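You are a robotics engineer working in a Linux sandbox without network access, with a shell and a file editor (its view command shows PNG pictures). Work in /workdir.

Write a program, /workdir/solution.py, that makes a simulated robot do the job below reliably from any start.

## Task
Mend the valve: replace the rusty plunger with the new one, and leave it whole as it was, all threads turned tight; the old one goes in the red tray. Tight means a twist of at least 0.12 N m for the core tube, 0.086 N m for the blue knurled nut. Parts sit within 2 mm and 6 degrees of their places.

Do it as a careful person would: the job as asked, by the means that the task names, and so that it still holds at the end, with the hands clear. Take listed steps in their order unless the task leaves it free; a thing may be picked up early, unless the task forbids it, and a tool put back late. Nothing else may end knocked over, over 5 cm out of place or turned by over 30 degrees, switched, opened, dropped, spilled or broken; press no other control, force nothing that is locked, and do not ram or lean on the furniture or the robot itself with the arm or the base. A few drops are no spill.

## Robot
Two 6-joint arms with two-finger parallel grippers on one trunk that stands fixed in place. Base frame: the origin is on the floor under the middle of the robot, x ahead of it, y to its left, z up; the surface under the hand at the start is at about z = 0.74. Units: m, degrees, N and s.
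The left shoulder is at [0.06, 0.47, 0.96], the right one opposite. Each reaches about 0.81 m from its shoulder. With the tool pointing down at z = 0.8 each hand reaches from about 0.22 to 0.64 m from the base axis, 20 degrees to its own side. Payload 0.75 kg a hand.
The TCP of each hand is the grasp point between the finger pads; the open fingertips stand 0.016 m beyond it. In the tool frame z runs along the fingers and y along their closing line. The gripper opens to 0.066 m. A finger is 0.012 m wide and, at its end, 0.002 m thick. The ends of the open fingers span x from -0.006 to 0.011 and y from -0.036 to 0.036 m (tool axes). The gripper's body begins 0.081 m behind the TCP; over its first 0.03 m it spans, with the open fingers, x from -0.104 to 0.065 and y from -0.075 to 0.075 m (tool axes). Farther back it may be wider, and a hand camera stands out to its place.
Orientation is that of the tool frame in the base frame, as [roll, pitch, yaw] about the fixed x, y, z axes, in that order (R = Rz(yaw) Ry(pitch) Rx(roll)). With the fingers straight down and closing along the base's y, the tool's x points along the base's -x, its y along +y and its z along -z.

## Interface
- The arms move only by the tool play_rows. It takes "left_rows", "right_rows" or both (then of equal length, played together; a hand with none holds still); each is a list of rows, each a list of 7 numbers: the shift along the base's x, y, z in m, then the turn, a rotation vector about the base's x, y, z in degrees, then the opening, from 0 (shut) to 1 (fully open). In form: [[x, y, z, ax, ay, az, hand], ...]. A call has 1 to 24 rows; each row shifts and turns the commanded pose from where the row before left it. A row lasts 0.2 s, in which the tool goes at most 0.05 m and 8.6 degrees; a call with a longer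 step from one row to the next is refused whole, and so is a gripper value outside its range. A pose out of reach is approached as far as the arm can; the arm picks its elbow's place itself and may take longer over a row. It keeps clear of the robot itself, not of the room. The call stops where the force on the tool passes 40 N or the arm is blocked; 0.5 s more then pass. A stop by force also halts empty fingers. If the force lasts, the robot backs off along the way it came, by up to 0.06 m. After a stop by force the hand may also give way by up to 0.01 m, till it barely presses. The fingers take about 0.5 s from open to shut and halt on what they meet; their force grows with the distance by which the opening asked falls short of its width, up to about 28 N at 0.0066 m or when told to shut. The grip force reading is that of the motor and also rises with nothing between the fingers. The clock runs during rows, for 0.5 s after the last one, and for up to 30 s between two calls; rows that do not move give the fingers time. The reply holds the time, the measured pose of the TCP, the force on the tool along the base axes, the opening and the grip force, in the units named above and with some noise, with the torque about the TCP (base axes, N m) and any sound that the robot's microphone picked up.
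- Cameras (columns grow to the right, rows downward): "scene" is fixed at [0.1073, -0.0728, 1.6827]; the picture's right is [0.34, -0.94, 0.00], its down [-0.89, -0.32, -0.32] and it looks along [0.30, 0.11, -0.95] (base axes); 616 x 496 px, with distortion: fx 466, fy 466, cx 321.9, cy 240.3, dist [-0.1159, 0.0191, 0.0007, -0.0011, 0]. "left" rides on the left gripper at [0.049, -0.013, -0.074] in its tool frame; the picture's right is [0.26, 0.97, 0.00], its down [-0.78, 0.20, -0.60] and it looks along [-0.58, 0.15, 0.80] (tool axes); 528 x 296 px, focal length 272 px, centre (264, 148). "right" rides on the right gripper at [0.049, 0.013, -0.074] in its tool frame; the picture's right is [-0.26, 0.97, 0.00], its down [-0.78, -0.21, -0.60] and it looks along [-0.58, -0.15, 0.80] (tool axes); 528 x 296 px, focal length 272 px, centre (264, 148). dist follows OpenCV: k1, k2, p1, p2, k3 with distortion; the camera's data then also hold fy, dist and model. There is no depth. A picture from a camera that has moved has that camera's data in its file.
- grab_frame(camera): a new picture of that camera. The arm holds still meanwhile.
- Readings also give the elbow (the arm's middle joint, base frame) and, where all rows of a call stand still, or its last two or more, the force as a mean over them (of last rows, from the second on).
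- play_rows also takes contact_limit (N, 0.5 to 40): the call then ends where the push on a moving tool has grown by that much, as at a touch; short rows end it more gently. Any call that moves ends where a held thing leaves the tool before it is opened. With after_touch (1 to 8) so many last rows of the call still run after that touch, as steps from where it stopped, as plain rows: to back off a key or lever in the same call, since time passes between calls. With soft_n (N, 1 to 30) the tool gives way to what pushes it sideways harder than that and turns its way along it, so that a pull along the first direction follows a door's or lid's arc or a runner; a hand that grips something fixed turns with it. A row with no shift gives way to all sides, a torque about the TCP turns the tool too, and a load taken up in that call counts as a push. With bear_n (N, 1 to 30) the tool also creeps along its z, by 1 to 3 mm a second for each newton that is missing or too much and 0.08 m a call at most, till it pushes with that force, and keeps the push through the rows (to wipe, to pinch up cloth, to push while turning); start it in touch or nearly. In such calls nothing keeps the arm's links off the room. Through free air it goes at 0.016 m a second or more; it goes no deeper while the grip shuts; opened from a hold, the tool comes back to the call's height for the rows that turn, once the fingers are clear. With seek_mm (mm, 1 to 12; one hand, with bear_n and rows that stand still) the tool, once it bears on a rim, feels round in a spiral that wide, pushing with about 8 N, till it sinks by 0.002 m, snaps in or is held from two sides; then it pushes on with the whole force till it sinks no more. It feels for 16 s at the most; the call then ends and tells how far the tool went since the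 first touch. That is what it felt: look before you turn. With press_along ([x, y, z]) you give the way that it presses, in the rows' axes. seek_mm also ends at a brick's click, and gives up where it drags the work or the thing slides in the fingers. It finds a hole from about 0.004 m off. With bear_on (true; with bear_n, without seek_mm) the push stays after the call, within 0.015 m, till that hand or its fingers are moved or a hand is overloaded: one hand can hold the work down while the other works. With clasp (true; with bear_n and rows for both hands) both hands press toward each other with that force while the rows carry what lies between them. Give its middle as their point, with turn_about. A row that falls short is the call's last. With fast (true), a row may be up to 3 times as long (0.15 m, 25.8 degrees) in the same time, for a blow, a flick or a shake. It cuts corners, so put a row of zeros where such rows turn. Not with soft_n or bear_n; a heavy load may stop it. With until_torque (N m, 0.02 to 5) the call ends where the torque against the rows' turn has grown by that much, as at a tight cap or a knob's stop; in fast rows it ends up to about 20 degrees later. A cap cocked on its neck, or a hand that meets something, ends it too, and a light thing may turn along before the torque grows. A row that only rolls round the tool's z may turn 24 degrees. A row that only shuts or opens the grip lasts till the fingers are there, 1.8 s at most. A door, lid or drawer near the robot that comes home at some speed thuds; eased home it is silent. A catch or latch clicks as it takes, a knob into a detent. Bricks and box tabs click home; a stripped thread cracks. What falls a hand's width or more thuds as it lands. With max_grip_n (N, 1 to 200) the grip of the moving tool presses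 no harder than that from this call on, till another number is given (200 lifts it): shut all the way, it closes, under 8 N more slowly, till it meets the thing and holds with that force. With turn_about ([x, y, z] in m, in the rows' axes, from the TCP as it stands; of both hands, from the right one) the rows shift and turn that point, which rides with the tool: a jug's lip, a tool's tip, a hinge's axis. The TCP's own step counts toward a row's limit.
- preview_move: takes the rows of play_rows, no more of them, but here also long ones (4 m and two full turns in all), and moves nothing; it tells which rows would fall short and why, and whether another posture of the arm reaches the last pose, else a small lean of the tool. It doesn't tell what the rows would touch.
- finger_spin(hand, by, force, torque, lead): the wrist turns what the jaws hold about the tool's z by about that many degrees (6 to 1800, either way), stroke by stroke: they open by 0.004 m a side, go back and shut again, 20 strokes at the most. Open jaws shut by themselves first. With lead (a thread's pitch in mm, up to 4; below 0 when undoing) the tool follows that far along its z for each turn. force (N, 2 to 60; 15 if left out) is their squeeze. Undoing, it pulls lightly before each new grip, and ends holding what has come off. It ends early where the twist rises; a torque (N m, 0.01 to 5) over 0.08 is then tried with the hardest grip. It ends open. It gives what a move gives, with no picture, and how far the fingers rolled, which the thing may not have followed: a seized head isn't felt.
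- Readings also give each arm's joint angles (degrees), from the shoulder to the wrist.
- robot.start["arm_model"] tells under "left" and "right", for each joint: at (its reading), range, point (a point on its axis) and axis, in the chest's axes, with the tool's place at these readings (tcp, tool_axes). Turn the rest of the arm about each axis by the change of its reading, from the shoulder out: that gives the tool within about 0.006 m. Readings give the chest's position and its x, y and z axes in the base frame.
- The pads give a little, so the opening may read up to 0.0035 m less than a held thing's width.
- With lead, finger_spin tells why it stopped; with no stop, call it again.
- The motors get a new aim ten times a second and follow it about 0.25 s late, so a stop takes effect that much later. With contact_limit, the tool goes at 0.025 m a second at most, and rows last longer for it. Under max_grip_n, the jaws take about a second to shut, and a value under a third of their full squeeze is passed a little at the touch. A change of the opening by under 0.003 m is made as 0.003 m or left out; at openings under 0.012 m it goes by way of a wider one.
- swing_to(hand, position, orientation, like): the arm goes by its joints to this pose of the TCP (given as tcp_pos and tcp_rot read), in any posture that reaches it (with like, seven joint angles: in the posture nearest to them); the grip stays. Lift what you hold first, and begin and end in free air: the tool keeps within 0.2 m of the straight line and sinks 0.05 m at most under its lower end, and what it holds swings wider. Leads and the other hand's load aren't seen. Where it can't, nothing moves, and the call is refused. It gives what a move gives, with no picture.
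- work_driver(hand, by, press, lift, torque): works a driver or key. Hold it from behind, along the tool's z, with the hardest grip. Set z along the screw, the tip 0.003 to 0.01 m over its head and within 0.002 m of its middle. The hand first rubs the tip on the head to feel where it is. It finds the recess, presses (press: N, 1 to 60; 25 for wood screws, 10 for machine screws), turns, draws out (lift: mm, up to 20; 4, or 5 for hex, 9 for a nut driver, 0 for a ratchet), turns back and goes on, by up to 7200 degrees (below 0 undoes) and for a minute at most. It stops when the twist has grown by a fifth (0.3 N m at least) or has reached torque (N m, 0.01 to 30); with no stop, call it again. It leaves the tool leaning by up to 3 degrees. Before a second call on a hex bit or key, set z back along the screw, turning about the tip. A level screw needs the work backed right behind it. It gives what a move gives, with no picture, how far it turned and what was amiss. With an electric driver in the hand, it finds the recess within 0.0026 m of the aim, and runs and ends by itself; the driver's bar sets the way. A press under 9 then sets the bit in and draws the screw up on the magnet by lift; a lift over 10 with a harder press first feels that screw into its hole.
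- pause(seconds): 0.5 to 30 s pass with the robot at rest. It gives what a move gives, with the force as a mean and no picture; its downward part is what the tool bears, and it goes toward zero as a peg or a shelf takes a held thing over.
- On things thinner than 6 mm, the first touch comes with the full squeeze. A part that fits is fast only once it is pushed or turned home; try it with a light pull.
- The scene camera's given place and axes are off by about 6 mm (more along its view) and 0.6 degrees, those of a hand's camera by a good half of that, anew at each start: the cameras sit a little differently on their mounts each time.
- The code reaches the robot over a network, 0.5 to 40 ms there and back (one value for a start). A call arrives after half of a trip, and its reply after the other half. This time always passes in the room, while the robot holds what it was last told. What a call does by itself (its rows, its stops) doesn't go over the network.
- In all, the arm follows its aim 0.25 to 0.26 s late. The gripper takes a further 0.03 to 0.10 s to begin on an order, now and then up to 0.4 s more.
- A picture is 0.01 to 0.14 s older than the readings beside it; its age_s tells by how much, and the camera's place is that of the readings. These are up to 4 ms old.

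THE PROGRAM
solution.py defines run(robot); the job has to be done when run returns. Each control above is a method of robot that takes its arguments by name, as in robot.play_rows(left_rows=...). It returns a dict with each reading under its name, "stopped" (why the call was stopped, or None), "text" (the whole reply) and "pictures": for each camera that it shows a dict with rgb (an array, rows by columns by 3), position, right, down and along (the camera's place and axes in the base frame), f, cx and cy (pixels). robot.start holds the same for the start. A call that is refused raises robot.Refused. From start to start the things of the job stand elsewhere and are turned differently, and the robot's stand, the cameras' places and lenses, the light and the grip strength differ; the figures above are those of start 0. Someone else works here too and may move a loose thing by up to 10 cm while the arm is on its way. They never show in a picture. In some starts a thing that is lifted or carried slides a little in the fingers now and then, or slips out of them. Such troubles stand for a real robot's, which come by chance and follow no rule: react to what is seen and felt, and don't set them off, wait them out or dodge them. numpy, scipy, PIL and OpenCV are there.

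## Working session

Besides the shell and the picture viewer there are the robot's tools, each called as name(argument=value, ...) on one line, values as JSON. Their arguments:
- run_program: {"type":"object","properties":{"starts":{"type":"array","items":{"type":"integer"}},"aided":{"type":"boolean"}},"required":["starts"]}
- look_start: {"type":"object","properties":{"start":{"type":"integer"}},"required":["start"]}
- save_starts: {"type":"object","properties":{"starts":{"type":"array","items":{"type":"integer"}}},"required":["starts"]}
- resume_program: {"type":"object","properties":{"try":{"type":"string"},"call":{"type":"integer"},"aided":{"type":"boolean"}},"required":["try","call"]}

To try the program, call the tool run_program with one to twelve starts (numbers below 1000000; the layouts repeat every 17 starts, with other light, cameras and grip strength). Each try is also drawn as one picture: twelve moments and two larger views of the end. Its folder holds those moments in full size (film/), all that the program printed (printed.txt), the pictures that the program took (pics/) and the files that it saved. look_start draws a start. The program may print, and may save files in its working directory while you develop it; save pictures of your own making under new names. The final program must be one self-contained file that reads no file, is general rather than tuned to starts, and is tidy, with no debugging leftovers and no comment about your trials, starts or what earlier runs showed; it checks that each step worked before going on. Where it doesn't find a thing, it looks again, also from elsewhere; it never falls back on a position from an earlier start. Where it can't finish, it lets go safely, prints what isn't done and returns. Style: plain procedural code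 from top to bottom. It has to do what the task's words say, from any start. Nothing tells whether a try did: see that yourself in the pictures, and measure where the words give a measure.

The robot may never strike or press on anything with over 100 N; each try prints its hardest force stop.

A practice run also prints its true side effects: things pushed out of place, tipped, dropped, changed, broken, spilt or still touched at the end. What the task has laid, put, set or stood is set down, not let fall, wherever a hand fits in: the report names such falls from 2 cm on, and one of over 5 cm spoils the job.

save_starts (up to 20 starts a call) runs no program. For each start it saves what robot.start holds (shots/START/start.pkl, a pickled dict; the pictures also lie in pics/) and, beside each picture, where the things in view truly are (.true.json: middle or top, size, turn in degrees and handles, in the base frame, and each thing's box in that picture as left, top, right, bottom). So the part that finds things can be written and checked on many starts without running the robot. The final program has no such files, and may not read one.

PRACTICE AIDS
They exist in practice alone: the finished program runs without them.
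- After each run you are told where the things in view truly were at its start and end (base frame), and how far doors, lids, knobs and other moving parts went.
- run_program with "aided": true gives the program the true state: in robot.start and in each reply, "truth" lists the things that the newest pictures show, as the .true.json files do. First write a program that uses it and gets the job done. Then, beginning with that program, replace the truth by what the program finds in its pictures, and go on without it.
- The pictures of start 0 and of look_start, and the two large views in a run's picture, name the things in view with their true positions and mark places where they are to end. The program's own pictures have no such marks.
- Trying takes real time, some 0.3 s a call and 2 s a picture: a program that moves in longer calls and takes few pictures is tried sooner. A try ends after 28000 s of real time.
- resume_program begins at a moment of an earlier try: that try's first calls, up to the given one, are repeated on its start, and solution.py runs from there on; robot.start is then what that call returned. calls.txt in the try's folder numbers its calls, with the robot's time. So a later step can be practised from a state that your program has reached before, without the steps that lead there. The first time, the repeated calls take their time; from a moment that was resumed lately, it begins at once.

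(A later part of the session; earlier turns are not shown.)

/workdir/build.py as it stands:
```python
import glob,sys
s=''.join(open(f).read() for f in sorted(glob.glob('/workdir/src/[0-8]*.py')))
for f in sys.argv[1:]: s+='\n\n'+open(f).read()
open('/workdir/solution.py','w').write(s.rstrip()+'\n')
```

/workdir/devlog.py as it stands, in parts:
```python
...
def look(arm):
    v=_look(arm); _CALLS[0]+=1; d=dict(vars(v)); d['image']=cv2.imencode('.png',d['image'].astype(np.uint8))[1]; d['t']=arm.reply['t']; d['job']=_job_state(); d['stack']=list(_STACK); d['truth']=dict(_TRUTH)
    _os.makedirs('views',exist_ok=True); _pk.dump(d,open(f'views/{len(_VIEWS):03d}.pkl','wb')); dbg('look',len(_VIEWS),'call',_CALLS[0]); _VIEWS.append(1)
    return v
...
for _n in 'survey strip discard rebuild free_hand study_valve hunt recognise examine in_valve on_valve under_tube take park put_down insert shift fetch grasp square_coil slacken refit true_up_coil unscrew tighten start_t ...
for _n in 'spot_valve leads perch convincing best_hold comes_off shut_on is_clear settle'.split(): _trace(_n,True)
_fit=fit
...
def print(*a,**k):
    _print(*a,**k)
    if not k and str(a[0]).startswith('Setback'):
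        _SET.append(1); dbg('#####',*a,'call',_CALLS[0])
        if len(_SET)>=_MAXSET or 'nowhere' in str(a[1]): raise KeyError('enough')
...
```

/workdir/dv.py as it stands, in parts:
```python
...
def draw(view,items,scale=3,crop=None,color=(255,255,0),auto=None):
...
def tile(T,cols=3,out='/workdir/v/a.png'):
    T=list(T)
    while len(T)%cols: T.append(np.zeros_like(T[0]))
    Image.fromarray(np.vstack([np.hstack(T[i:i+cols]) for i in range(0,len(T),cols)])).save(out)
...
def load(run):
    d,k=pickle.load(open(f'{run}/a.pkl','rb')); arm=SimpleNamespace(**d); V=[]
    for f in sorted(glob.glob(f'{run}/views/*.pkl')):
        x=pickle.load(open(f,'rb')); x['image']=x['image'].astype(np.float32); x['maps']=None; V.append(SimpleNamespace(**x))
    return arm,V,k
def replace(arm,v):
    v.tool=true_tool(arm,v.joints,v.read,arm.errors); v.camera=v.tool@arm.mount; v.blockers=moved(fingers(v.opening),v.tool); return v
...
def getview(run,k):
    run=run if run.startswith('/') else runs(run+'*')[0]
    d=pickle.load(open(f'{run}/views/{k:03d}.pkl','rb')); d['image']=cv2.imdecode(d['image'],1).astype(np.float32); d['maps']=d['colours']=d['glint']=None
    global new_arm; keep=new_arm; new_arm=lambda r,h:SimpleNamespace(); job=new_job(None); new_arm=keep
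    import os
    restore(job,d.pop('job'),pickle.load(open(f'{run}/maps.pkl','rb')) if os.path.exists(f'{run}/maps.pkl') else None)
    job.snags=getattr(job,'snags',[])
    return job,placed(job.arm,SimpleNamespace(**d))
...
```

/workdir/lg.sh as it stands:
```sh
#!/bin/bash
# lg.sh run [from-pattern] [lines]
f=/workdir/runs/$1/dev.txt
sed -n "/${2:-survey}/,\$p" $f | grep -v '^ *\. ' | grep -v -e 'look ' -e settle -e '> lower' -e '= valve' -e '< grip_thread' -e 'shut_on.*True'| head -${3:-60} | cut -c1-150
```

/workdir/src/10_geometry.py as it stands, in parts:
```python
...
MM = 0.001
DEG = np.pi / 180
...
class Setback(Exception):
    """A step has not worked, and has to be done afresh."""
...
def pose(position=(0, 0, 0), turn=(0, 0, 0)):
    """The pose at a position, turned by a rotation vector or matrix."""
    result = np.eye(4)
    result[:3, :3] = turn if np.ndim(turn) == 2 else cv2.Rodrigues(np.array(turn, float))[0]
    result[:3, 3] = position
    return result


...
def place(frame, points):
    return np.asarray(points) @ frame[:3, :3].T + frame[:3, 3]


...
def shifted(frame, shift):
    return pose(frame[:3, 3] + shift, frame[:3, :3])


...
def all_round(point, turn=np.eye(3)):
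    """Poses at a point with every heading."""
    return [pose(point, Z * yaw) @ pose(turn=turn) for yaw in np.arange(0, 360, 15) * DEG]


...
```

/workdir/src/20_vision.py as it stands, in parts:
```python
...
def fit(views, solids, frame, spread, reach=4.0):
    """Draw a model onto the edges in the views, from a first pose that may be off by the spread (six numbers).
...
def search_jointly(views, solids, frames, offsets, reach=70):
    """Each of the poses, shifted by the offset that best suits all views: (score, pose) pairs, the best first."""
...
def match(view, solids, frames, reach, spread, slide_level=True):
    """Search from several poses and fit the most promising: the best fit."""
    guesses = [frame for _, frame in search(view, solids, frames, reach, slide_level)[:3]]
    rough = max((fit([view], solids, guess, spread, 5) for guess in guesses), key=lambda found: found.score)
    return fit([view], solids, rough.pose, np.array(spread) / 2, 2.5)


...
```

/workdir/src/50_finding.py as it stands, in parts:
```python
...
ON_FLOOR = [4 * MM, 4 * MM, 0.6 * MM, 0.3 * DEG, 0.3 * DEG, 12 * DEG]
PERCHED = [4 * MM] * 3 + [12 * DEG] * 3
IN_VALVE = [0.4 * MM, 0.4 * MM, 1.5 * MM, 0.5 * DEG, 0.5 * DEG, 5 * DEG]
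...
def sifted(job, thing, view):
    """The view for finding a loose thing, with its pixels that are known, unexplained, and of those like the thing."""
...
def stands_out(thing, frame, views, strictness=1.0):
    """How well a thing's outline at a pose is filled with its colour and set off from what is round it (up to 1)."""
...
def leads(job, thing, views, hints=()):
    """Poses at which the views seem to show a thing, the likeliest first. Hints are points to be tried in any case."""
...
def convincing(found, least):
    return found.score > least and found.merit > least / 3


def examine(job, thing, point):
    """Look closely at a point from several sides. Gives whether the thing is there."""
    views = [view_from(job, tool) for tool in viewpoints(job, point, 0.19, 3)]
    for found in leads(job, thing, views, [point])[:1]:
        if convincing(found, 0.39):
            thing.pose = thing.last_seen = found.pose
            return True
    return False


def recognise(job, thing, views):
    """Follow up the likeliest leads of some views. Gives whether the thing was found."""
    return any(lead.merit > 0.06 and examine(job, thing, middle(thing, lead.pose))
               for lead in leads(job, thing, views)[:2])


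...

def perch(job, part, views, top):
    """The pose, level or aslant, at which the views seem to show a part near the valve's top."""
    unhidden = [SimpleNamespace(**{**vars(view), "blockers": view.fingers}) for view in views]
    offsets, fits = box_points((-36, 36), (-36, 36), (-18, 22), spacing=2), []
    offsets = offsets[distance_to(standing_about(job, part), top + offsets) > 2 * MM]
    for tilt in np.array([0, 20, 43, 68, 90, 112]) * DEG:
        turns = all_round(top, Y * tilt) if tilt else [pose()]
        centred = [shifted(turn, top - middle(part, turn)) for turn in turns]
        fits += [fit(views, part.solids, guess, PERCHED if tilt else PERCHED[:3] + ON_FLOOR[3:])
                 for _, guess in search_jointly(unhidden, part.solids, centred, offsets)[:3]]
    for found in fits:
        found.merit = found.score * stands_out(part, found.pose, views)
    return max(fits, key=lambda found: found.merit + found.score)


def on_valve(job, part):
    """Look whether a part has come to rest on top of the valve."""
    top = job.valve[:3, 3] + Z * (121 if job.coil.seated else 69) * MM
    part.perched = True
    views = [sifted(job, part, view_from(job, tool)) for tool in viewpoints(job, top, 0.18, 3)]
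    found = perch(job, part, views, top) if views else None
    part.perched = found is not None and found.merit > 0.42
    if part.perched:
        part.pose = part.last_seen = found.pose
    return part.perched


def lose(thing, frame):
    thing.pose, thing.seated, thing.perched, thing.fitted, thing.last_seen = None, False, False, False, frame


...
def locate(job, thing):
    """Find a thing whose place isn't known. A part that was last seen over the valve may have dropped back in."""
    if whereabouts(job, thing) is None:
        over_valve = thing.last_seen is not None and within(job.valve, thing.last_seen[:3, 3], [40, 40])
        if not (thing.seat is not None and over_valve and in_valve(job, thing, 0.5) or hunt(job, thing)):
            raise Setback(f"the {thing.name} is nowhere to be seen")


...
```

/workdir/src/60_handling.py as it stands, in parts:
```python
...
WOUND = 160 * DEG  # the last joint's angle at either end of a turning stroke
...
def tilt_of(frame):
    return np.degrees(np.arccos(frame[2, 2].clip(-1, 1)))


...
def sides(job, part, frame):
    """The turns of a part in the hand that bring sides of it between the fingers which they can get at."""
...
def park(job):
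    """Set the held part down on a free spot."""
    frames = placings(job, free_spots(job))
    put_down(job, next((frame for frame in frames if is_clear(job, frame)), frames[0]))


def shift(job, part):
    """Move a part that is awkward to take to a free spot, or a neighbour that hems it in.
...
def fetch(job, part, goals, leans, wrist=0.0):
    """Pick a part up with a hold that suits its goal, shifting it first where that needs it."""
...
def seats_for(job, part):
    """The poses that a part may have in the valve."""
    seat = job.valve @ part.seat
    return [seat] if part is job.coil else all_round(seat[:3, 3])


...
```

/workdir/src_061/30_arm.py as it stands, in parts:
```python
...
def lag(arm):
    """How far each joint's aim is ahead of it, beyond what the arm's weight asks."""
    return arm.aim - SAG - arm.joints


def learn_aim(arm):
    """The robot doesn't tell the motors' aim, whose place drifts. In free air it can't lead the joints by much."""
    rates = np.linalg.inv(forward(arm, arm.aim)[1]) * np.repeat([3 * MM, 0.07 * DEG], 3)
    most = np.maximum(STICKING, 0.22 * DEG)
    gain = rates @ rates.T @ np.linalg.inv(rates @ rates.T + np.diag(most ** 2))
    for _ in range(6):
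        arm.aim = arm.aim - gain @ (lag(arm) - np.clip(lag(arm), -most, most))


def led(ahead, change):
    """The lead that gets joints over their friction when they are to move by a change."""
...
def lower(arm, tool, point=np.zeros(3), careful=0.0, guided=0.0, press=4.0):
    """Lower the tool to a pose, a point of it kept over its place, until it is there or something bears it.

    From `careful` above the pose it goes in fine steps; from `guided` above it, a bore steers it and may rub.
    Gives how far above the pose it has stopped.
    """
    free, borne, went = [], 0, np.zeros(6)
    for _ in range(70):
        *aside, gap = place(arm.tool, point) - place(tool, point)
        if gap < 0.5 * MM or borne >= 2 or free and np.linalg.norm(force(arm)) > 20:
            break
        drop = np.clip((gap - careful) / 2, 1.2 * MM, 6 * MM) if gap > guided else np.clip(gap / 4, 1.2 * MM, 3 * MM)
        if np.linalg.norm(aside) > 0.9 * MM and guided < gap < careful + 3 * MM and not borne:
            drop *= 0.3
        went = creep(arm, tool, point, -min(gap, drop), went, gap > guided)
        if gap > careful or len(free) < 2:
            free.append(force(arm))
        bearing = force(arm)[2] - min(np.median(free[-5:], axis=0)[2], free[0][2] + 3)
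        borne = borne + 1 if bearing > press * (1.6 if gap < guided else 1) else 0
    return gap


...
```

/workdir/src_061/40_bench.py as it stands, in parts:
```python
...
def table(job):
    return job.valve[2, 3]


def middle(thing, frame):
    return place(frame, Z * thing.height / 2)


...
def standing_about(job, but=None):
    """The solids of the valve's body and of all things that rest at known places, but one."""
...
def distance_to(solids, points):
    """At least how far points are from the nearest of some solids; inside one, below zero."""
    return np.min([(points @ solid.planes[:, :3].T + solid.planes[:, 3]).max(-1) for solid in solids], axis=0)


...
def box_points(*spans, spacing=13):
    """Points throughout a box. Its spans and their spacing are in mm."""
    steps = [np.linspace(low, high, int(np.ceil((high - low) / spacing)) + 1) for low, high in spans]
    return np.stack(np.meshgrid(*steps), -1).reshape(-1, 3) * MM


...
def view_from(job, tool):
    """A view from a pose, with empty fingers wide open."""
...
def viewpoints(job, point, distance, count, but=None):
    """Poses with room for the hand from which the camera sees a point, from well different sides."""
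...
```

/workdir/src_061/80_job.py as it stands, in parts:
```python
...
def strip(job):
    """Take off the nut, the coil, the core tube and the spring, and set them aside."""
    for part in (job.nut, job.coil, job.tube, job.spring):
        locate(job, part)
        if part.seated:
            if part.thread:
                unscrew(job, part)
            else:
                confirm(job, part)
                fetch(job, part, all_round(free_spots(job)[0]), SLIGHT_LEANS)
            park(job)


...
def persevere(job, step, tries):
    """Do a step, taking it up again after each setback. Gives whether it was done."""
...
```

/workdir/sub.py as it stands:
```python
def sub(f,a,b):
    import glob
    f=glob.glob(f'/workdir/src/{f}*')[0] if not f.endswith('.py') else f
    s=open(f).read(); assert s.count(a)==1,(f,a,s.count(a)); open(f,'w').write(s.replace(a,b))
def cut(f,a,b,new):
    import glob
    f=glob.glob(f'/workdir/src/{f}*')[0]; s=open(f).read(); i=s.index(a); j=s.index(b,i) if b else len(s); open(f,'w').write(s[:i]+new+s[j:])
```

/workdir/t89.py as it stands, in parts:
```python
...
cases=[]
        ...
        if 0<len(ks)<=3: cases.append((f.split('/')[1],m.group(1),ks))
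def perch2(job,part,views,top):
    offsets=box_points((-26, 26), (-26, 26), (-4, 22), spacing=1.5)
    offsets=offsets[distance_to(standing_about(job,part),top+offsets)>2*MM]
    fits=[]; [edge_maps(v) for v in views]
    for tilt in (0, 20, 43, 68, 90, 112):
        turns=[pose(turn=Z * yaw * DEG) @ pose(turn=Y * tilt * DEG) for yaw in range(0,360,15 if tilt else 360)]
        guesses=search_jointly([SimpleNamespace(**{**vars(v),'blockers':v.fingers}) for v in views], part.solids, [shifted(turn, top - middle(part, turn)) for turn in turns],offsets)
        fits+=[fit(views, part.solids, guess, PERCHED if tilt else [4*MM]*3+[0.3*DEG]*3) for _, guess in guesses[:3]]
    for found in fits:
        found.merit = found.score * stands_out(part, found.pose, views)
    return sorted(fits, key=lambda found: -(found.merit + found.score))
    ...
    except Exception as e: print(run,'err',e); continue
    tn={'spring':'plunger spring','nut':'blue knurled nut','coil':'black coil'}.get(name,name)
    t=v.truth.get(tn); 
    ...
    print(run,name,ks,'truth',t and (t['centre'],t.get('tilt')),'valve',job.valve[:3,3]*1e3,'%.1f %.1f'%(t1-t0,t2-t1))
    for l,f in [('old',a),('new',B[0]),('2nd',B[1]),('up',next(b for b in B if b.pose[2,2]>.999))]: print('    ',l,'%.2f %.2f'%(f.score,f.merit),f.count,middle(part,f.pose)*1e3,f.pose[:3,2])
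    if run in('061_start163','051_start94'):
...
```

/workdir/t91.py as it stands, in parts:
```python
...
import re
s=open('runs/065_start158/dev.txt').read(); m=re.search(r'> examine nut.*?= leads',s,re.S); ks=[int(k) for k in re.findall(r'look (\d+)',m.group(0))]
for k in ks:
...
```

```bash
cd /workdir && cat > t93.py <<'EOF'
import glob,pickle,numpy as np,re
np.set_printoptions(suppress=True,precision=2,linewidth=200)
SAG=np.radians([0,-.9,-.65,0,0,0]); L=[]
for f in sorted(glob.glob('runs/06[0-5]*/views/*.pkl')):
    d=pickle.load(open(f,'rb')); a=d['job']['arm']; l=np.degrees(a['aim']-SAG-a['joints']); L.append(l)
    if abs(l).max()>2.5: print(f,l,np.degrees(a['joints']),d['stack'][-2:])
L=np.array(L); print(len(L)); print(np.percentile(abs(L),[50,90,99,99.7],axis=0))
# how far aside at the start of lower
A=[]
for f in sorted(glob.glob('runs/06[0-5]*/dev.txt')):
    last=None
    for line in open(f):
        m=re.match(r' *\.  [\d.]+ \[([^\]]*)\]',line)
        if m: last=np.array(m.group(1).split(),float)
        m=re.match(r' *> lower <\[([^\]]*)\]',line)
        if m and last is not None:
            a=np.linalg.norm((np.array(m.group(1).split(),float)-last)[:2]); A.append(a)
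            if a>10: print(f,a,line.strip())
print(len(A),np.percentile(A,[50,90,99]))
EOF
python t93.py; grep -c "out of reach" runs/06[0-5]*/dev.txt | grep -v ':0'
```

```text
runs/062_start158/views/000.pkl [ 0.43  0.16 -1.82 -0.34  2.74  0.38] [ 45.7   25.92 102.47  -0.06  46.88  -0.38] ['grip_thread']
runs/065_start196/views/055.pkl [ 47.89   4.06   2.76  -4.29  -2.83 -26.82] [ 49.77  54.79  29.33  -2.17  88.66 -93.88] ['strip', 'in_valve']
runs/065_start196/views/056.pkl [ 31.7    8.69  -1.55  -2.32   3.39 -19.98] [  55.01   52.19   54.11   -8.04   63.47 -161.63] ['unscrew', 'grip_thread']
runs/065_start196/views/057.pkl [ 0.07  2.3  -2.92  0.    2.12 -0.55] [  53.64   60.23   37.43   -3.91   80.22 -160.  ] ['unscrew', 'grip_thread']
runs/065_start213/views/034.pkl [125.56  14.76   8.97 -12.78  -7.75 -70.56] [50.58 60.43 16.72  0.92 99.39 36.93] ['strip', 'in_valve']
3381
[[0.2  0.51 0.35 0.14 0.16 0.21]
 [0.41 0.74 0.68 0.31 0.37 0.4 ]
 [0.6  1.02 1.17 0.65 0.72 0.78]
 [0.92 1.44 1.5  0.95 1.11 1.07]]
runs/065_start196/dev.txt 21.26640543204232 > lower <[412.2  -5.7 821. ] z[   1   -2 -100] y-33> call 453
runs/065_start213/dev.txt 111.34253454991945 > lower <[412.3  -5.1 823.7] z[   1   -2 -100] y-33> call 375
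runs/065_start213/dev.txt 14.261135999632002 > lower <[412.3  -5.1 823.7] z[   1   -2 -100] y-33> call 448
731 [1.58 3.28 5.61]
runs/065_start196/dev.txt:2
runs/065_start213/dev.txt:12
```

```bash
cd /workdir && python - <<'EOF'
from sub import *
sub('30','''        arm.aim = arm.aim - gain @ (lag(arm) - np.clip(lag(arm), -most, most))
''','''        arm.aim = arm.aim - gain @ (lag(arm) - np.clip(lag(arm), -most, most))
    if abs(lag(arm)).max() > 3 * DEG:  # the arm has fallen short, and the aim is lost track of
        arm.aim = arm.joints + SAG
''')
sub('30','''        if gap < 0.5 * MM or borne >= 2''','''        if np.linalg.norm(aside) > 0.02:
            raise Setback("the hand is far off its way down")
        if gap < 0.5 * MM or borne >= 2''')
cut('50','def perch(','def on_valve(','')
cut('50','def on_valve(','def lose(','''def on_valve(job, part):
    """Look whether a part has come to rest on top of the valve."""
    top = job.valve[:3, 3] + Z * (113 if job.coil.seated else 62) * MM
    part.perched = True
    views = [sifted(job, part, view_from(job, tool)) for tool in viewpoints(job, top + Z * part.height / 3, 0.18, 3)]
    part.perched = bool(views) and found_aslant(job, part, views, top)
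    return part.perched


''')
sub('50','''def examine(job, thing, point):''','''def found_aslant(job, part, views, foot):
    """Search the views for a part that rests at any tilt, with its lowest end near a point. Gives whether it does."""
    unhidden = [SimpleNamespace(**{**vars(view), "blockers": view.fingers}) for view in views]
    box, fits = box_points((-36, 36), (-36, 36), (-20, 20), spacing=2), []
    for tilt in np.arange(0, 181, 12) * DEG:
        turns = [turn @ pose(turn=Z * spin) for turn in all_round(foot, Y * tilt) for spin in {0, part.period / 2}]
        centre = foot + Z * (middle(part, turns[0])[2] - place(turns[0], part.corners)[:, 2].min())
        guesses = search_jointly(unhidden, part.solids, [shifted(turn, centre - middle(part, turn)) for turn in turns],
                                 box[distance_to(standing_about(job, part), centre + box) > 2 * MM])
        fits += [fit(views, part.solids, guess, ASLANT) for _, guess in guesses[:2]]
    for found in fits:
        found.merit = found.score * stands_out(part, found.pose, views)
    found = max(fits, key=lambda found: found.merit + found.score)
    found_aslant.last = found
    if found.merit > 0.42:
        part.pose = part.last_seen = found.pose
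    return found.merit > 0.42


def examine(job, thing, point):''')
sub('50','PERCHED = [','ASLANT = [')
EOF
cat > t90.py <<'EOF'
exec(open('t89.py').read().split('def perch2')[0].replace('= perch','< on_valve').replace("0[4-6]*","0[4-7]*"))
T=[]
cases.append(('065_start158','nut',[31,32,33]))
for run,name,ks in cases:
    V=[]; lean=ks[0]==31
    for k in ks:
        job,v=getview(run,k); part=next(t for t in job.things if t.name==name); part.perched=not lean
        V.append(sifted(job,part,v))
    tn={'spring':'plunger spring','nut':'blue knurled nut','coil':'black coil'}.get(name,name); t=v.truth.get(tn)
    top = job.valve[:3, 3] + Z * (113 if job.coil.seated else 62) * MM
    if lean: top=np.array([.4108,.1739,table(job)])
    t0=time.time(); r=found_aslant(job,part,V,top); f=found_aslant.last
    print(run,name,ks,'truth',t and (t['centre'],t.get('tilt')),'%.1fs'%(time.time()-t0),'%.2f %.2f'%(f.score,f.merit),r,f.count,middle(part,f.pose)*1e3,f.pose[:3,2],'%.0f'%tilt_of(f.pose))
    if r or run.startswith('065'): T+=[draw(v,[(part.solids,f.pose)],2,auto=(260,260),color=(0,255,255)) for v in V]
tile(T,6)
EOF
python t90.py
```

```text
049_start86 spring [48, 49, 50] truth ([0.567, 0.136, 0.746], 90) 7.5s 0.47 0.06 False 125 [371.83 188.37 804.12] [-0.    0.95 -0.32] 109
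049_start87 core tube [57, 58, 59] truth ([0.516, 0.44, 0.754], 104) 14.9s 0.27 0.26 False 422 [370.08 206.73 823.5 ] [-0.17 -0.04  0.99] 10
049_start87 core tube [125, 126, 127] truth ([0.516, 0.44, 0.754], 104) 15.6s 0.27 0.27 False 446 [365.24 209.46 826.33] [-0.39  0.05  0.92] 23
049_start89 new plunger [68, 69, 70] truth ([0.42, 0.196, 0.808], 70) 8.1s 0.69 0.64 True 229 [423.59 194.74 807.82] [-0.46 -0.82  0.34] 70
049_start89 spring [142, 143, 144] truth ([0.421, 0.238, 0.794], 10) 6.9s 0.70 0.65 True 116 [423.97 236.63 791.5 ] [ 0.   -0.11  0.99] 6
049_start95 spring [50, 51, 52] truth None 7.4s 0.40 0.32 False 126 [412.13 155.89 819.94] [0.14 0.8  0.58] 55
049_start95 spring [74, 75, 76] truth None 7.0s 0.47 0.31 False 79 [419.79 156.66 805.55] [-0.09  0.27  0.96] 17
051_start102 new plunger [70, 71, 72] truth ([0.479, 0.407, 0.007], 90) 8.1s 0.38 0.27 False 225 [435.3   77.83 805.47] [-0.31  0.65  0.69] 47
051_start103 rusty plunger [62, 63, 64] truth ([0.379, 0.165, 0.808], 66) 8.2s 0.75 0.72 True 229 [384.88 163.61 807.77] [0.4  0.82 0.41] 66
051_start94 spring [52, 53, 54] truth ([0.413, 0.019, 0.81], 0) 7.0s 0.68 0.64 True 129 [400.74   8.78 808.14] [ 0.11  0.02 -0.99] 174
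053_start128 rusty plunger [51, 52, 53] truth ([0.432, -0.002, 0.808], 71) 9.0s 0.64 0.62 True 225 [419.07 -12.29 805.74] [ 0.66 -0.69  0.3 ] 72
054_start132 new plunger [61, 62, 63] truth ([0.384, 0.15, 0.808], 69) 8.4s 0.68 0.63 True 224 [388.8  144.72 808.75] [ 0.81 -0.5   0.32] 72
054_start135 rusty plunger [63, 64, 65] truth ([0.367, 0.18, 0.809], 89) 8.2s 0.56 0.53 True 230 [368.06 177.77 807.96] [-0.08  0.99 -0.06] 94
060_start148 spring [60, 61, 62] truth None 6.0s 0.34 0.29 False 137 [418.31 255.54 826.46] [-0.23  0.09 -0.97] 166
061_start163 spring [55, 56, 57] truth ([0.432, 0.167, 0.81], 0) 7.0s 0.58 0.46 True 110 [429.84 159.3  811.38] [0.25 0.31 0.92] 23
064_start163 spring [11, 12, 13] truth ([0.432, 0.167, 0.81], 0) 6.5s 0.65 0.49 True 111 [431.63 161.03 810.75] [ 0.01  0.   -1.  ] 180
065_start158 nut [44, 45, 46] truth ([0.42, 0.176, 0.752], 153) 8.0s 0.34 0.07 False 197 [337.1  144.18 844.15] [-0.58 -0.81 -0.04] 92
065_start179 nut [44, 45, 46] truth ([0.424, 0.016, 0.865], 39) 7.9s 0.76 0.75 True 298 [411.46   5.39 862.96] [-0.02  0.64  0.77] 40
065_start180 nut [38, 39, 40] truth ([0.425, 0.166, 0.865], 39) 8.4s 0.74 0.72 True 299 [423.49 159.9  863.86] [-0.02  0.63  0.78] 39
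065_start196 nut [44, 45, 46] truth ([0.423, 0.016, 0.865], 39) 7.8s 0.64 0.62 True 298 [409.92   5.3  860.67] [-0.12  0.56  0.82] 35
065_start26 core tube [49, 50, 51] truth ([0.42, 0.023, 0.845], 31) 18.1s 0.61 0.61 True 529 [407.22  12.4  844.67] [-0.13  0.48  0.86] 30
065_start158 nut [31, 32, 33] truth ([0.42, 0.176, 0.752], 153) 9.5s 0.68 0.31 False 270 [409.77 173.04 751.24] [-0.31 -0.32 -0.89] 153
```

View /workdir/v/a.png

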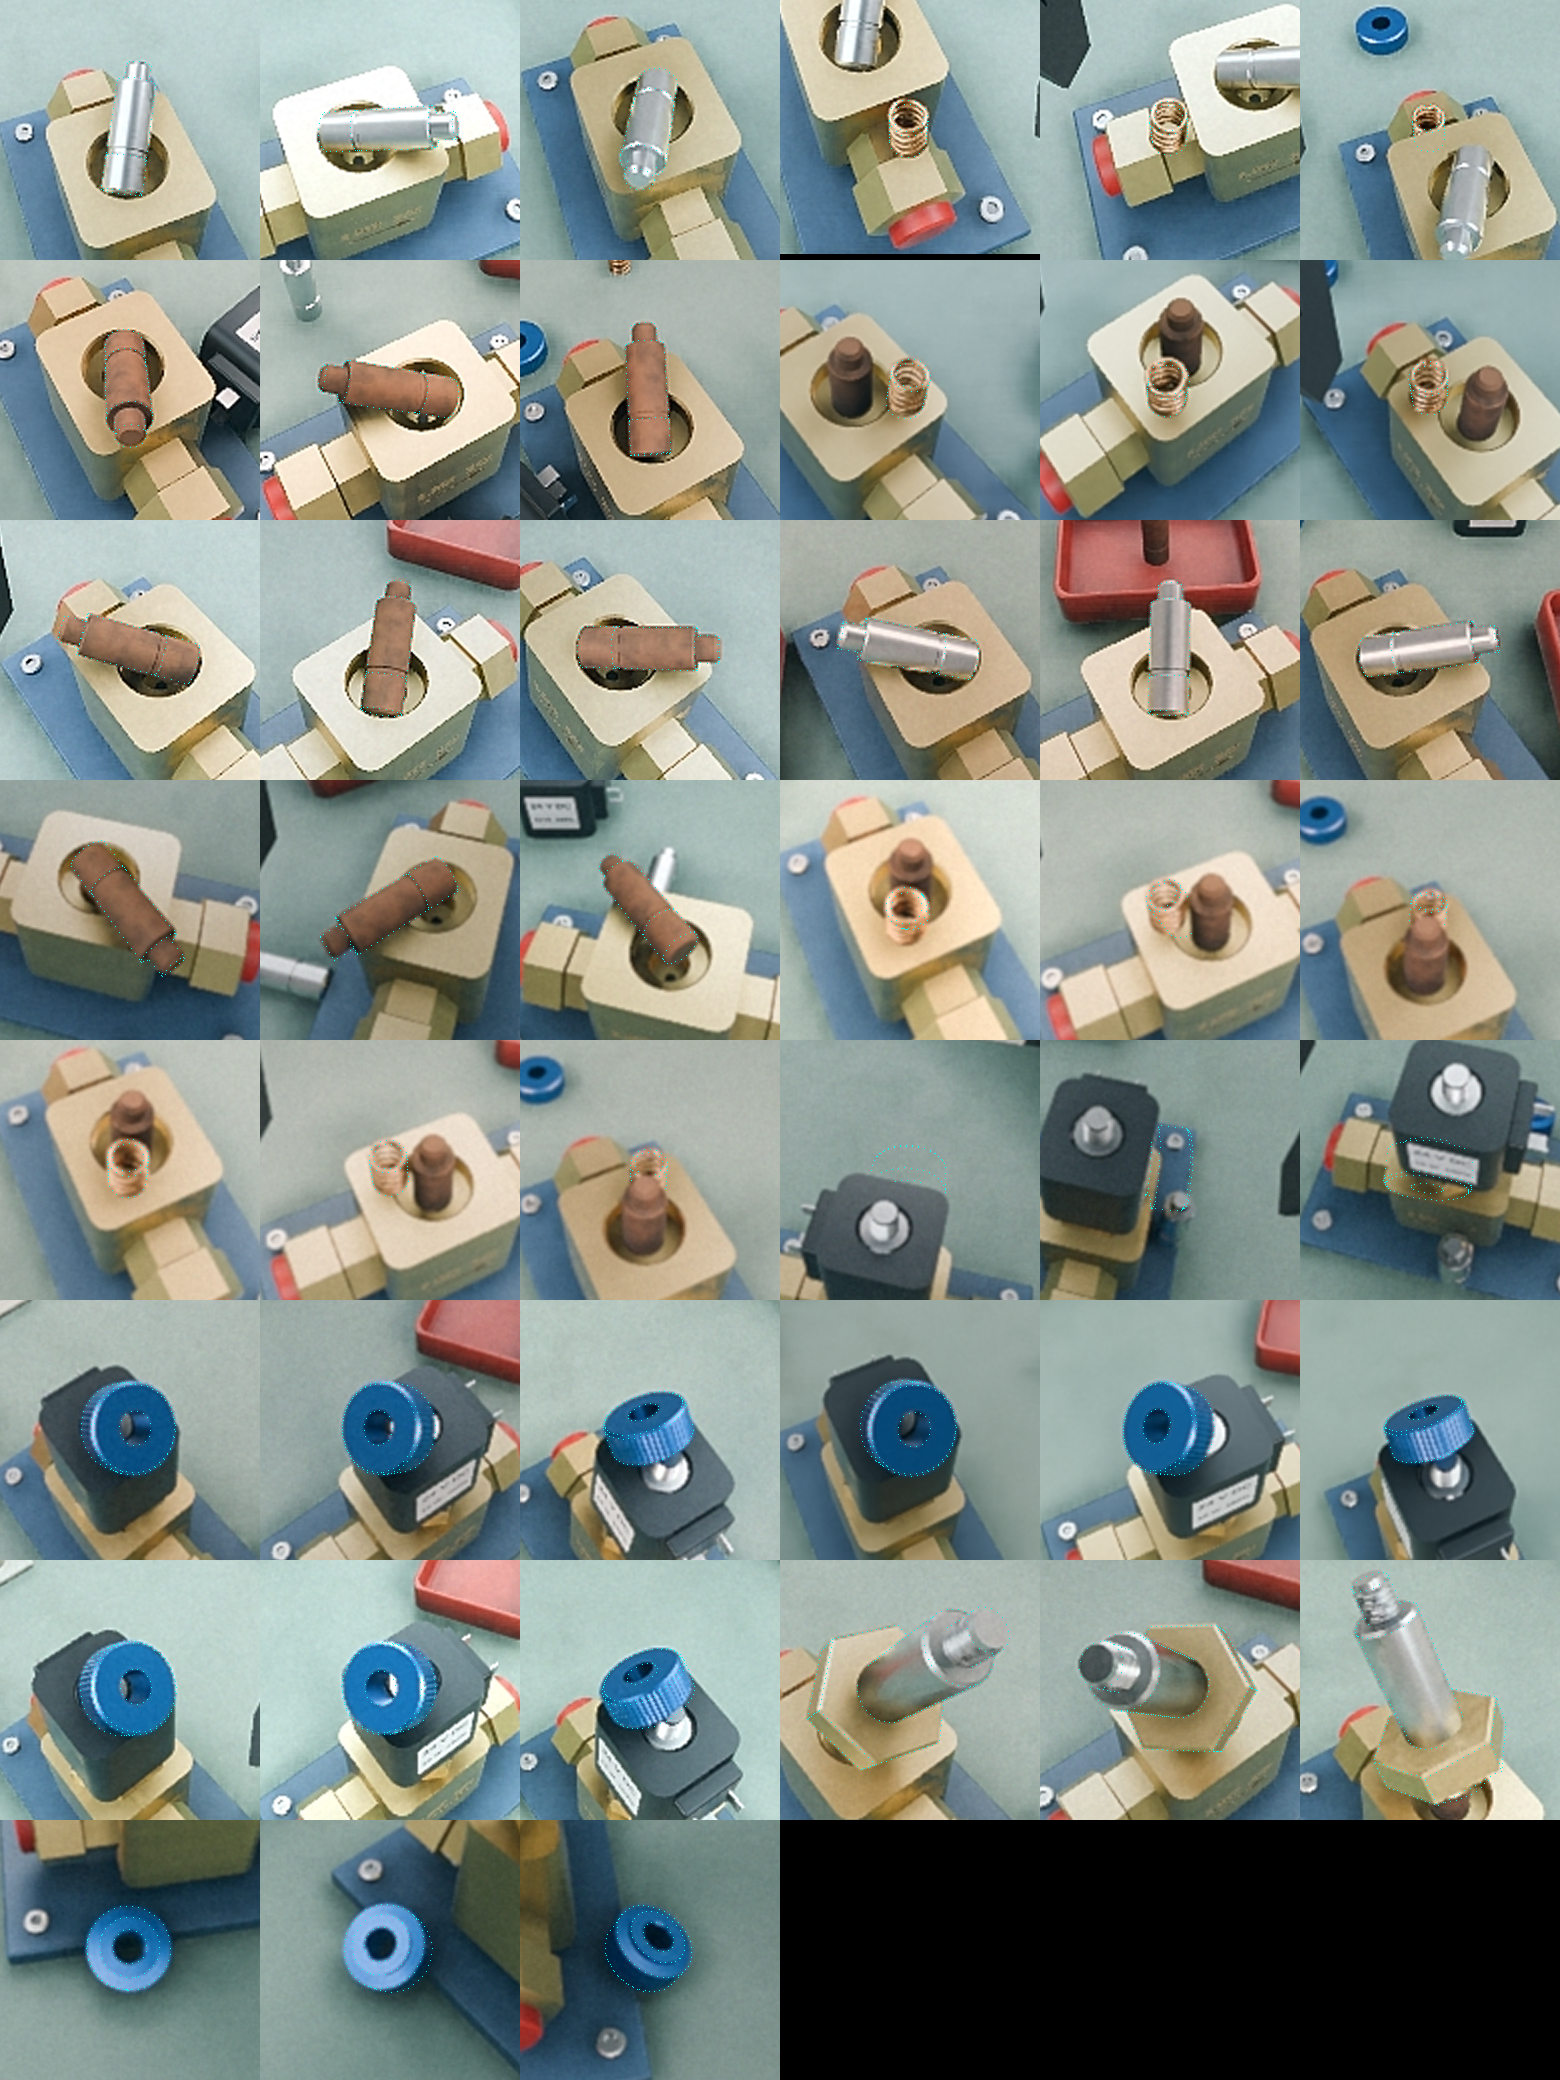

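```bash
cd /workdir && python - <<'EOF'
from sub import *
cut('50','def found_aslant(','def recognise(','''def found_aslant(job, part, views, foot):
    """Search the views for a part that rests at any tilt, with its lowest end near a point. Gives whether it does."""
    unhidden = [SimpleNamespace(**{**vars(view), "blockers": view.fingers}) for view in views]
    box, fits = box_points((-36, 36), (-36, 36), (-20, 20), spacing=2), []
    for tilt in np.arange(0, np.abs(part.rests).max() + 11, 12) * DEG:
        turns = [turn @ pose(turn=Z * spin) for turn in all_round(foot, Y * tilt) for spin in {0, part.period / 2}]
        centre = foot + Z * (middle(part, turns[0])[2] - place(turns[0], part.corners)[:, 2].min())
        guesses = search_jointly(unhidden, part.solids, [shifted(turn, centre - middle(part, turn)) for turn in turns],
                                 box[distance_to(standing_about(job, part), centre + box) > 2 * MM])
        fits += [fit(views, part.solids, guess, ASLANT if tilt else UPRIGHT) for _, guess in guesses[:2]]
    merits = [found.score * (1 + stands_out(part, found.pose, views)) for found in fits]
    if max(merits) > 0.88:
        part.pose = part.last_seen = fits[np.argmax(merits)].pose
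    return max(merits) > 0.88


def examine(job, thing, point):
    """Look closely at a point from several sides. Gives whether the thing is there, perhaps leaning on another."""
    views = [view_from(job, tool) for tool in viewpoints(job, point, 0.19, 3)]
    for found in leads(job, thing, views, [point])[:1]:
        centre = middle(thing, found.pose)
        if convincing(found, 0.39):
            thing.pose = thing.last_seen = found.pose
            return True
        if thing.seat is not None and found.merit > 0.08 and distance_to(standing_about(job, thing), centre) < 0.03:
            return found_aslant(job, thing, views, np.r_[centre[:2], table(job)])
    return False


''')
sub('50','ASLANT = [4 * MM] * 3 + [12 * DEG] * 3\n','UPRIGHT = [4 * MM] * 3 + ON_FLOOR[3:]\nASLANT = [4 * MM] * 3 + [12 * DEG] * 3\n')
sub('80','''        locate(job, part)
        if part.seated:
            if part.thread:''','''        locate(job, part)
        if part.perched:
            shift(job, part)
        elif part.seated:
            if part.thread:''')
EOF
sed -i "s/leads perch convincing/leads found_aslant convincing/" devlog.py
sed -i 's/r=found_aslant(job,part,V,top); f=found_aslant.last/part.pose=pose(); r=found_aslant(job,part,V,top); f=SimpleNamespace(pose=part.pose,score=0,merit=0,count=0)/; s/    if r or run.startswith.*/    pass/; s/^tile.*//' t90.py
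python t90.py | cut -c1-170
cat > b6.py <<'EOF'
def body(job):
    job.arm.aim=job.arm.joints+SAG; job.arm.grip=1.0; _os
    if not on_valve(job,job.tube): print('not found')
    persevere(job,strip,10); look(job.arm)
EOF
python mkres.py 065_start26 49 b6.py
```

```text
049_start86 spring [48, 49, 50] truth ([0.567, 0.136, 0.746], 90) 3.7s 0.00 0.00 False 0 [0. 0. 8.] [0. 0. 1.] 0
049_start87 core tube [57, 58, 59] truth ([0.516, 0.44, 0.754], 104) 11.5s 0.00 0.00 False 0 [ 0.    0.   33.35] [0. 0. 1.] 0
049_start87 core tube [125, 126, 127] truth ([0.516, 0.44, 0.754], 104) 11.6s 0.00 0.00 False 0 [ 0.    0.   33.35] [0. 0. 1.] 0
049_start89 new plunger [68, 69, 70] truth ([0.42, 0.196, 0.808], 70) 8.8s 0.00 0.00 True 0 [423.59 194.74 807.82] [-0.46 -0.82  0.34] 70
049_start89 spring [142, 143, 144] truth ([0.421, 0.238, 0.794], 10) 4.2s 0.00 0.00 True 0 [423.97 236.63 791.5 ] [ 0.   -0.11  0.99] 6
049_start95 spring [50, 51, 52] truth None 4.3s 0.00 0.00 False 0 [0. 0. 8.] [0. 0. 1.] 0
049_start95 spring [74, 75, 76] truth None 4.4s 0.00 0.00 False 0 [0. 0. 8.] [0. 0. 1.] 0
051_start102 new plunger [70, 71, 72] truth ([0.479, 0.407, 0.007], 90) 8.6s 0.00 0.00 False 0 [ 0.   0.  22.3] [0. 0. 1.] 0
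051_start103 rusty plunger [62, 63, 64] truth ([0.379, 0.165, 0.808], 66) 4.6s 0.00 0.00 True 0 [384.88 163.61 807.77] [0.4  0.82 0.41] 66
051_start94 spring [52, 53, 54] truth ([0.413, 0.019, 0.81], 0) 4.4s 0.00 0.00 True 0 [400.63   8.83 808.64] [-0. -0.  1.] 0
053_start128 rusty plunger [51, 52, 53] truth ([0.432, -0.002, 0.808], 71) 5.5s 0.00 0.00 True 0 [419.07 -12.29 805.74] [ 0.66 -0.69  0.3 ] 72
054_start132 new plunger [61, 62, 63] truth ([0.384, 0.15, 0.808], 69) 9.5s 0.00 0.00 True 0 [388.8  144.72 808.75] [ 0.81 -0.5   0.32] 72
054_start135 rusty plunger [63, 64, 65] truth ([0.367, 0.18, 0.809], 89) 5.5s 0.00 0.00 True 0 [368.06 177.77 807.96] [-0.08  0.99 -0.06] 94
060_start148 spring [60, 61, 62] truth None 4.2s 0.00 0.00 False 0 [0. 0. 8.] [0. 0. 1.] 0
061_start163 spring [55, 56, 57] truth ([0.432, 0.167, 0.81], 0) 4.3s 0.00 0.00 True 0 [431.59 161.21 811.19] [-0.  0.  1.] 0
064_start163 spring [11, 12, 13] truth ([0.432, 0.167, 0.81], 0) 3.6s 0.00 0.00 True 0 [431.58 161.07 810.83] [-0. -0.  1.] 0
065_start158 nut [44, 45, 46] truth ([0.42, 0.176, 0.752], 153) 8.4s 0.00 0.00 False 0 [0.   0.   6.55] [0. 0. 1.] 0
065_start179 nut [44, 45, 46] truth ([0.424, 0.016, 0.865], 39) 8.8s 0.00 0.00 True 0 [411.46   5.39 862.96] [-0.02  0.64  0.77] 40
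065_start180 nut [38, 39, 40] truth ([0.425, 0.166, 0.865], 39) 7.7s 0.00 0.00 True 0 [423.49 159.9  863.86] [-0.02  0.63  0.78] 39
065_start196 nut [44, 45, 46] truth ([0.423, 0.016, 0.865], 39) 8.2s 0.00 0.00 True 0 [409.92   5.3  860.67] [-0.12  0.56  0.82] 35
065_start26 core tube [49, 50, 51] truth ([0.42, 0.023, 0.845], 31) 10.8s 0.00 0.00 True 0 [407.22  12.4  844.67] [-0.13  0.48  0.86] 30
065_start158 nut [31, 32, 33] truth ([0.42, 0.176, 0.752], 153) 8.8s 0.00 0.00 True 0 [409.77 173.04 751.24] [-0.31 -0.32 -0.89] 153
065_start26 432 ['strip', 'hunt', 'on_valve']
```

resume_program(try="065_start26", call=432, aided=true)

```text
start 26: the program ran to its end; ended at 858 s after 116 calls; force stops 0; side effects: none; picture: runs/066_start26/film.png
truly, at the start (base frame, m): new plunger middle [0.358, 0.055, 0.763], turned -42.0 degrees; black coil middle [0.425, 0.001, 0.834], turned -90.0 degrees; core tube middle [0.425, 0.005, 0.83], turned -90.0 degrees; blue knurled nut middle [0.425, 0.005, 0.86], turned -90.0 degrees; reject tray top [0.508, -0.123, 0.744], turned 121.0 degrees; plunger holder middle [0.395, -0.185, 0.75], turned -90.0 degrees; red tray middle [0.508, -0.123, 0.752], turned 121.0 degrees; red lead middle [0.333, -0.461, 0.745]; blue lead middle [0.363, -0.473, 0.746]
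truly, at the end (base frame, m): plunger spring middle [0.467, 0.185, 0.748], turned -34.0 degrees; black coil middle [0.327, 0.109, 0.76], turned -60.0 degrees; blue knurled nut middle [0.408, 0.14, 0.747], turned -136.0 degrees; rusty plunger middle [0.425, 0.005, 0.805], turned -51.0 degrees; reject tray top [0.508, -0.123, 0.744], turned 121.0 degrees; red tray middle [0.508, -0.123, 0.752], turned 121.0 degrees; red lead middle [0.333, -0.461, 0.745]; blue lead middle [0.363, -0.473, 0.746]; plunger holder middle [0.395, -0.185, 0.75], turned -90.0 degrees; valve leaflet middle [0.74, -0.074, 0.873], turned -83.0 degrees; blue plug middle [0.386, -0.523, 0.747], turned -90.0 degrees; red plug middle [0.386, -0.569, 0.747], turned -90.0 degrees
```

```bash
cd /workdir && ./lg.sh 066_start26 'on_valve' 30 | sed 's/^ *//'; cat > b7.py <<'EOF'
def body(job):
    job.arm.aim=job.arm.joints+SAG; job.arm.grip=1.0
    def step(job):
        locate(job,job.nut); entries=[shifted(seat,Z*job.nut.entry) for seat in seats_for(job,job.nut)]
        fetch(job,job.nut,entries,[0],WOUND); park(job)
    print(persevere(job,step,6)); look(job.arm)
EOF
python mkres.py 065_start158 31 b7.py
```

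```text
> on_valve core tube call 1
= found_aslant core tube -> True
< on_valve True
> strip  call 10
> shift core tube call 10
= best_hold core tube -> (0.03877, <[-1.8  0.  44. ] z[ 17   0 -99] y0>)
> take core tube <[-1.8  0.  44. ] z[ 17   0 -99] y0> call 10
> grasp core tube <[-1.8  0.  44. ] z[ 17   0 -99] y0> call 10
= convincing fit 0.77 m0.74 n160 <[412.3  -3.6 815.9] z[-14  49  86] y140> 0.26 -> True
= convincing fit 0.77 m0.75 n149 <[411.5  -3.  816.4] z[-14  48  87] y140> 0.26 -> True
< lower 0.0003838
< grasp <[-1.7  0.2 44.3] z[ 16   0 -99] y0>
> park  call 32
= hold core tube True <[-2.8 -0.6 44.5] z[ 17   0 -98] y-0> chg [-1.1 -0.6  0.3  0.1 -0.6 -0. ]
= is_clear <[277.1   5.2 739.8] z[  0   0 100] y135> -> True
> put_down <[277.1   5.2 739.8] z[  0   0 100] y135> call 36
< lower 0.007371
= convincing fit 0.73 m0.65 n180 <[277.4   6.3 740. ] z[  0   0 100] y135> 0.26 -> True
> examine core tube call 53
= leads core tube -> fit 0.65 m0.58 n392 <[277.4   6.2 738.9] z[  0   0 100] y14> | fit 0.22 m0.10 n46 <[385.9 278.9 739.8] z[  0   0 100] y28> 
= convincing fit 0.65 m0.58 n392 <[277.4   6.2 738.9] z[  0   0 100] y14> 0.39 -> True
< examine True
> in_valve spring 0.4 call 65
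= match fit 0.49 m0.00 n40 <[411.8  -4.4 818.9] z[  0   0 100] y89>
= match fit 0.39 m0.00 n40 <[412.1  -5.2 818.8] z[  0   0 100] y89>
= match fit 0.58 m0.00 n44 <[410.4  -4.8 819. ] z[  0   0 100] y89>
< in_valve True
> fetch spring call 75
= best_hold spring 0 -> (0.8888, <[ 4.5  0.  20.7] z[-10   0 -99] y45>)
> take spring <[ 4.5  0.  20.7] z[-10   0 -99] y45> call 75
065_start158 180 ['strip', 'hunt', 'recognise', 'examine']
```

resume_program(try="065_start158", call=180, aided=true)

```text
start 158: the program ran to its end; ended at 1023 s after 357 calls; force stops 0; side effects: none; picture: runs/067_start158/film.png
truly, at the start (base frame, m): new plunger middle [0.349, 0.132, 0.771], turned 76.0 degrees; black coil middle [0.37, 0.16, 0.834], turned -45.0 degrees; core tube middle [0.368, 0.163, 0.83], turned -45.0 degrees; blue knurled nut middle [0.368, 0.163, 0.86], turned -45.0 degrees; reject tray top [0.53, 0.074, 0.744], turned 128.0 degrees; plunger holder middle [0.481, 0.007, 0.75], turned -45.0 degrees; valve leaflet middle [0.558, 0.388, 0.873], turned -31.0 degrees; red tray middle [0.53, 0.074, 0.752], turned 128.0 degrees
truly, at the end (base frame, m): new plunger middle [0.349, 0.132, 0.771], turned 76.0 degrees; black coil middle [0.37, 0.16, 0.834], turned -45.0 degrees; core tube middle [0.368, 0.163, 0.83], turned -45.0 degrees; blue knurled nut middle [0.471, 0.247, 0.747], turned 117.0 degrees; reject tray top [0.53, 0.074, 0.744], turned 128.0 degrees; valve leaflet middle [0.558, 0.388, 0.873], turned -31.0 degrees; red tray middle [0.53, 0.074, 0.752], turned 128.0 degrees; plunger holder middle [0.481, 0.007, 0.75], turned -45.0 degrees
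Setback: the nut is not where it was
True
```

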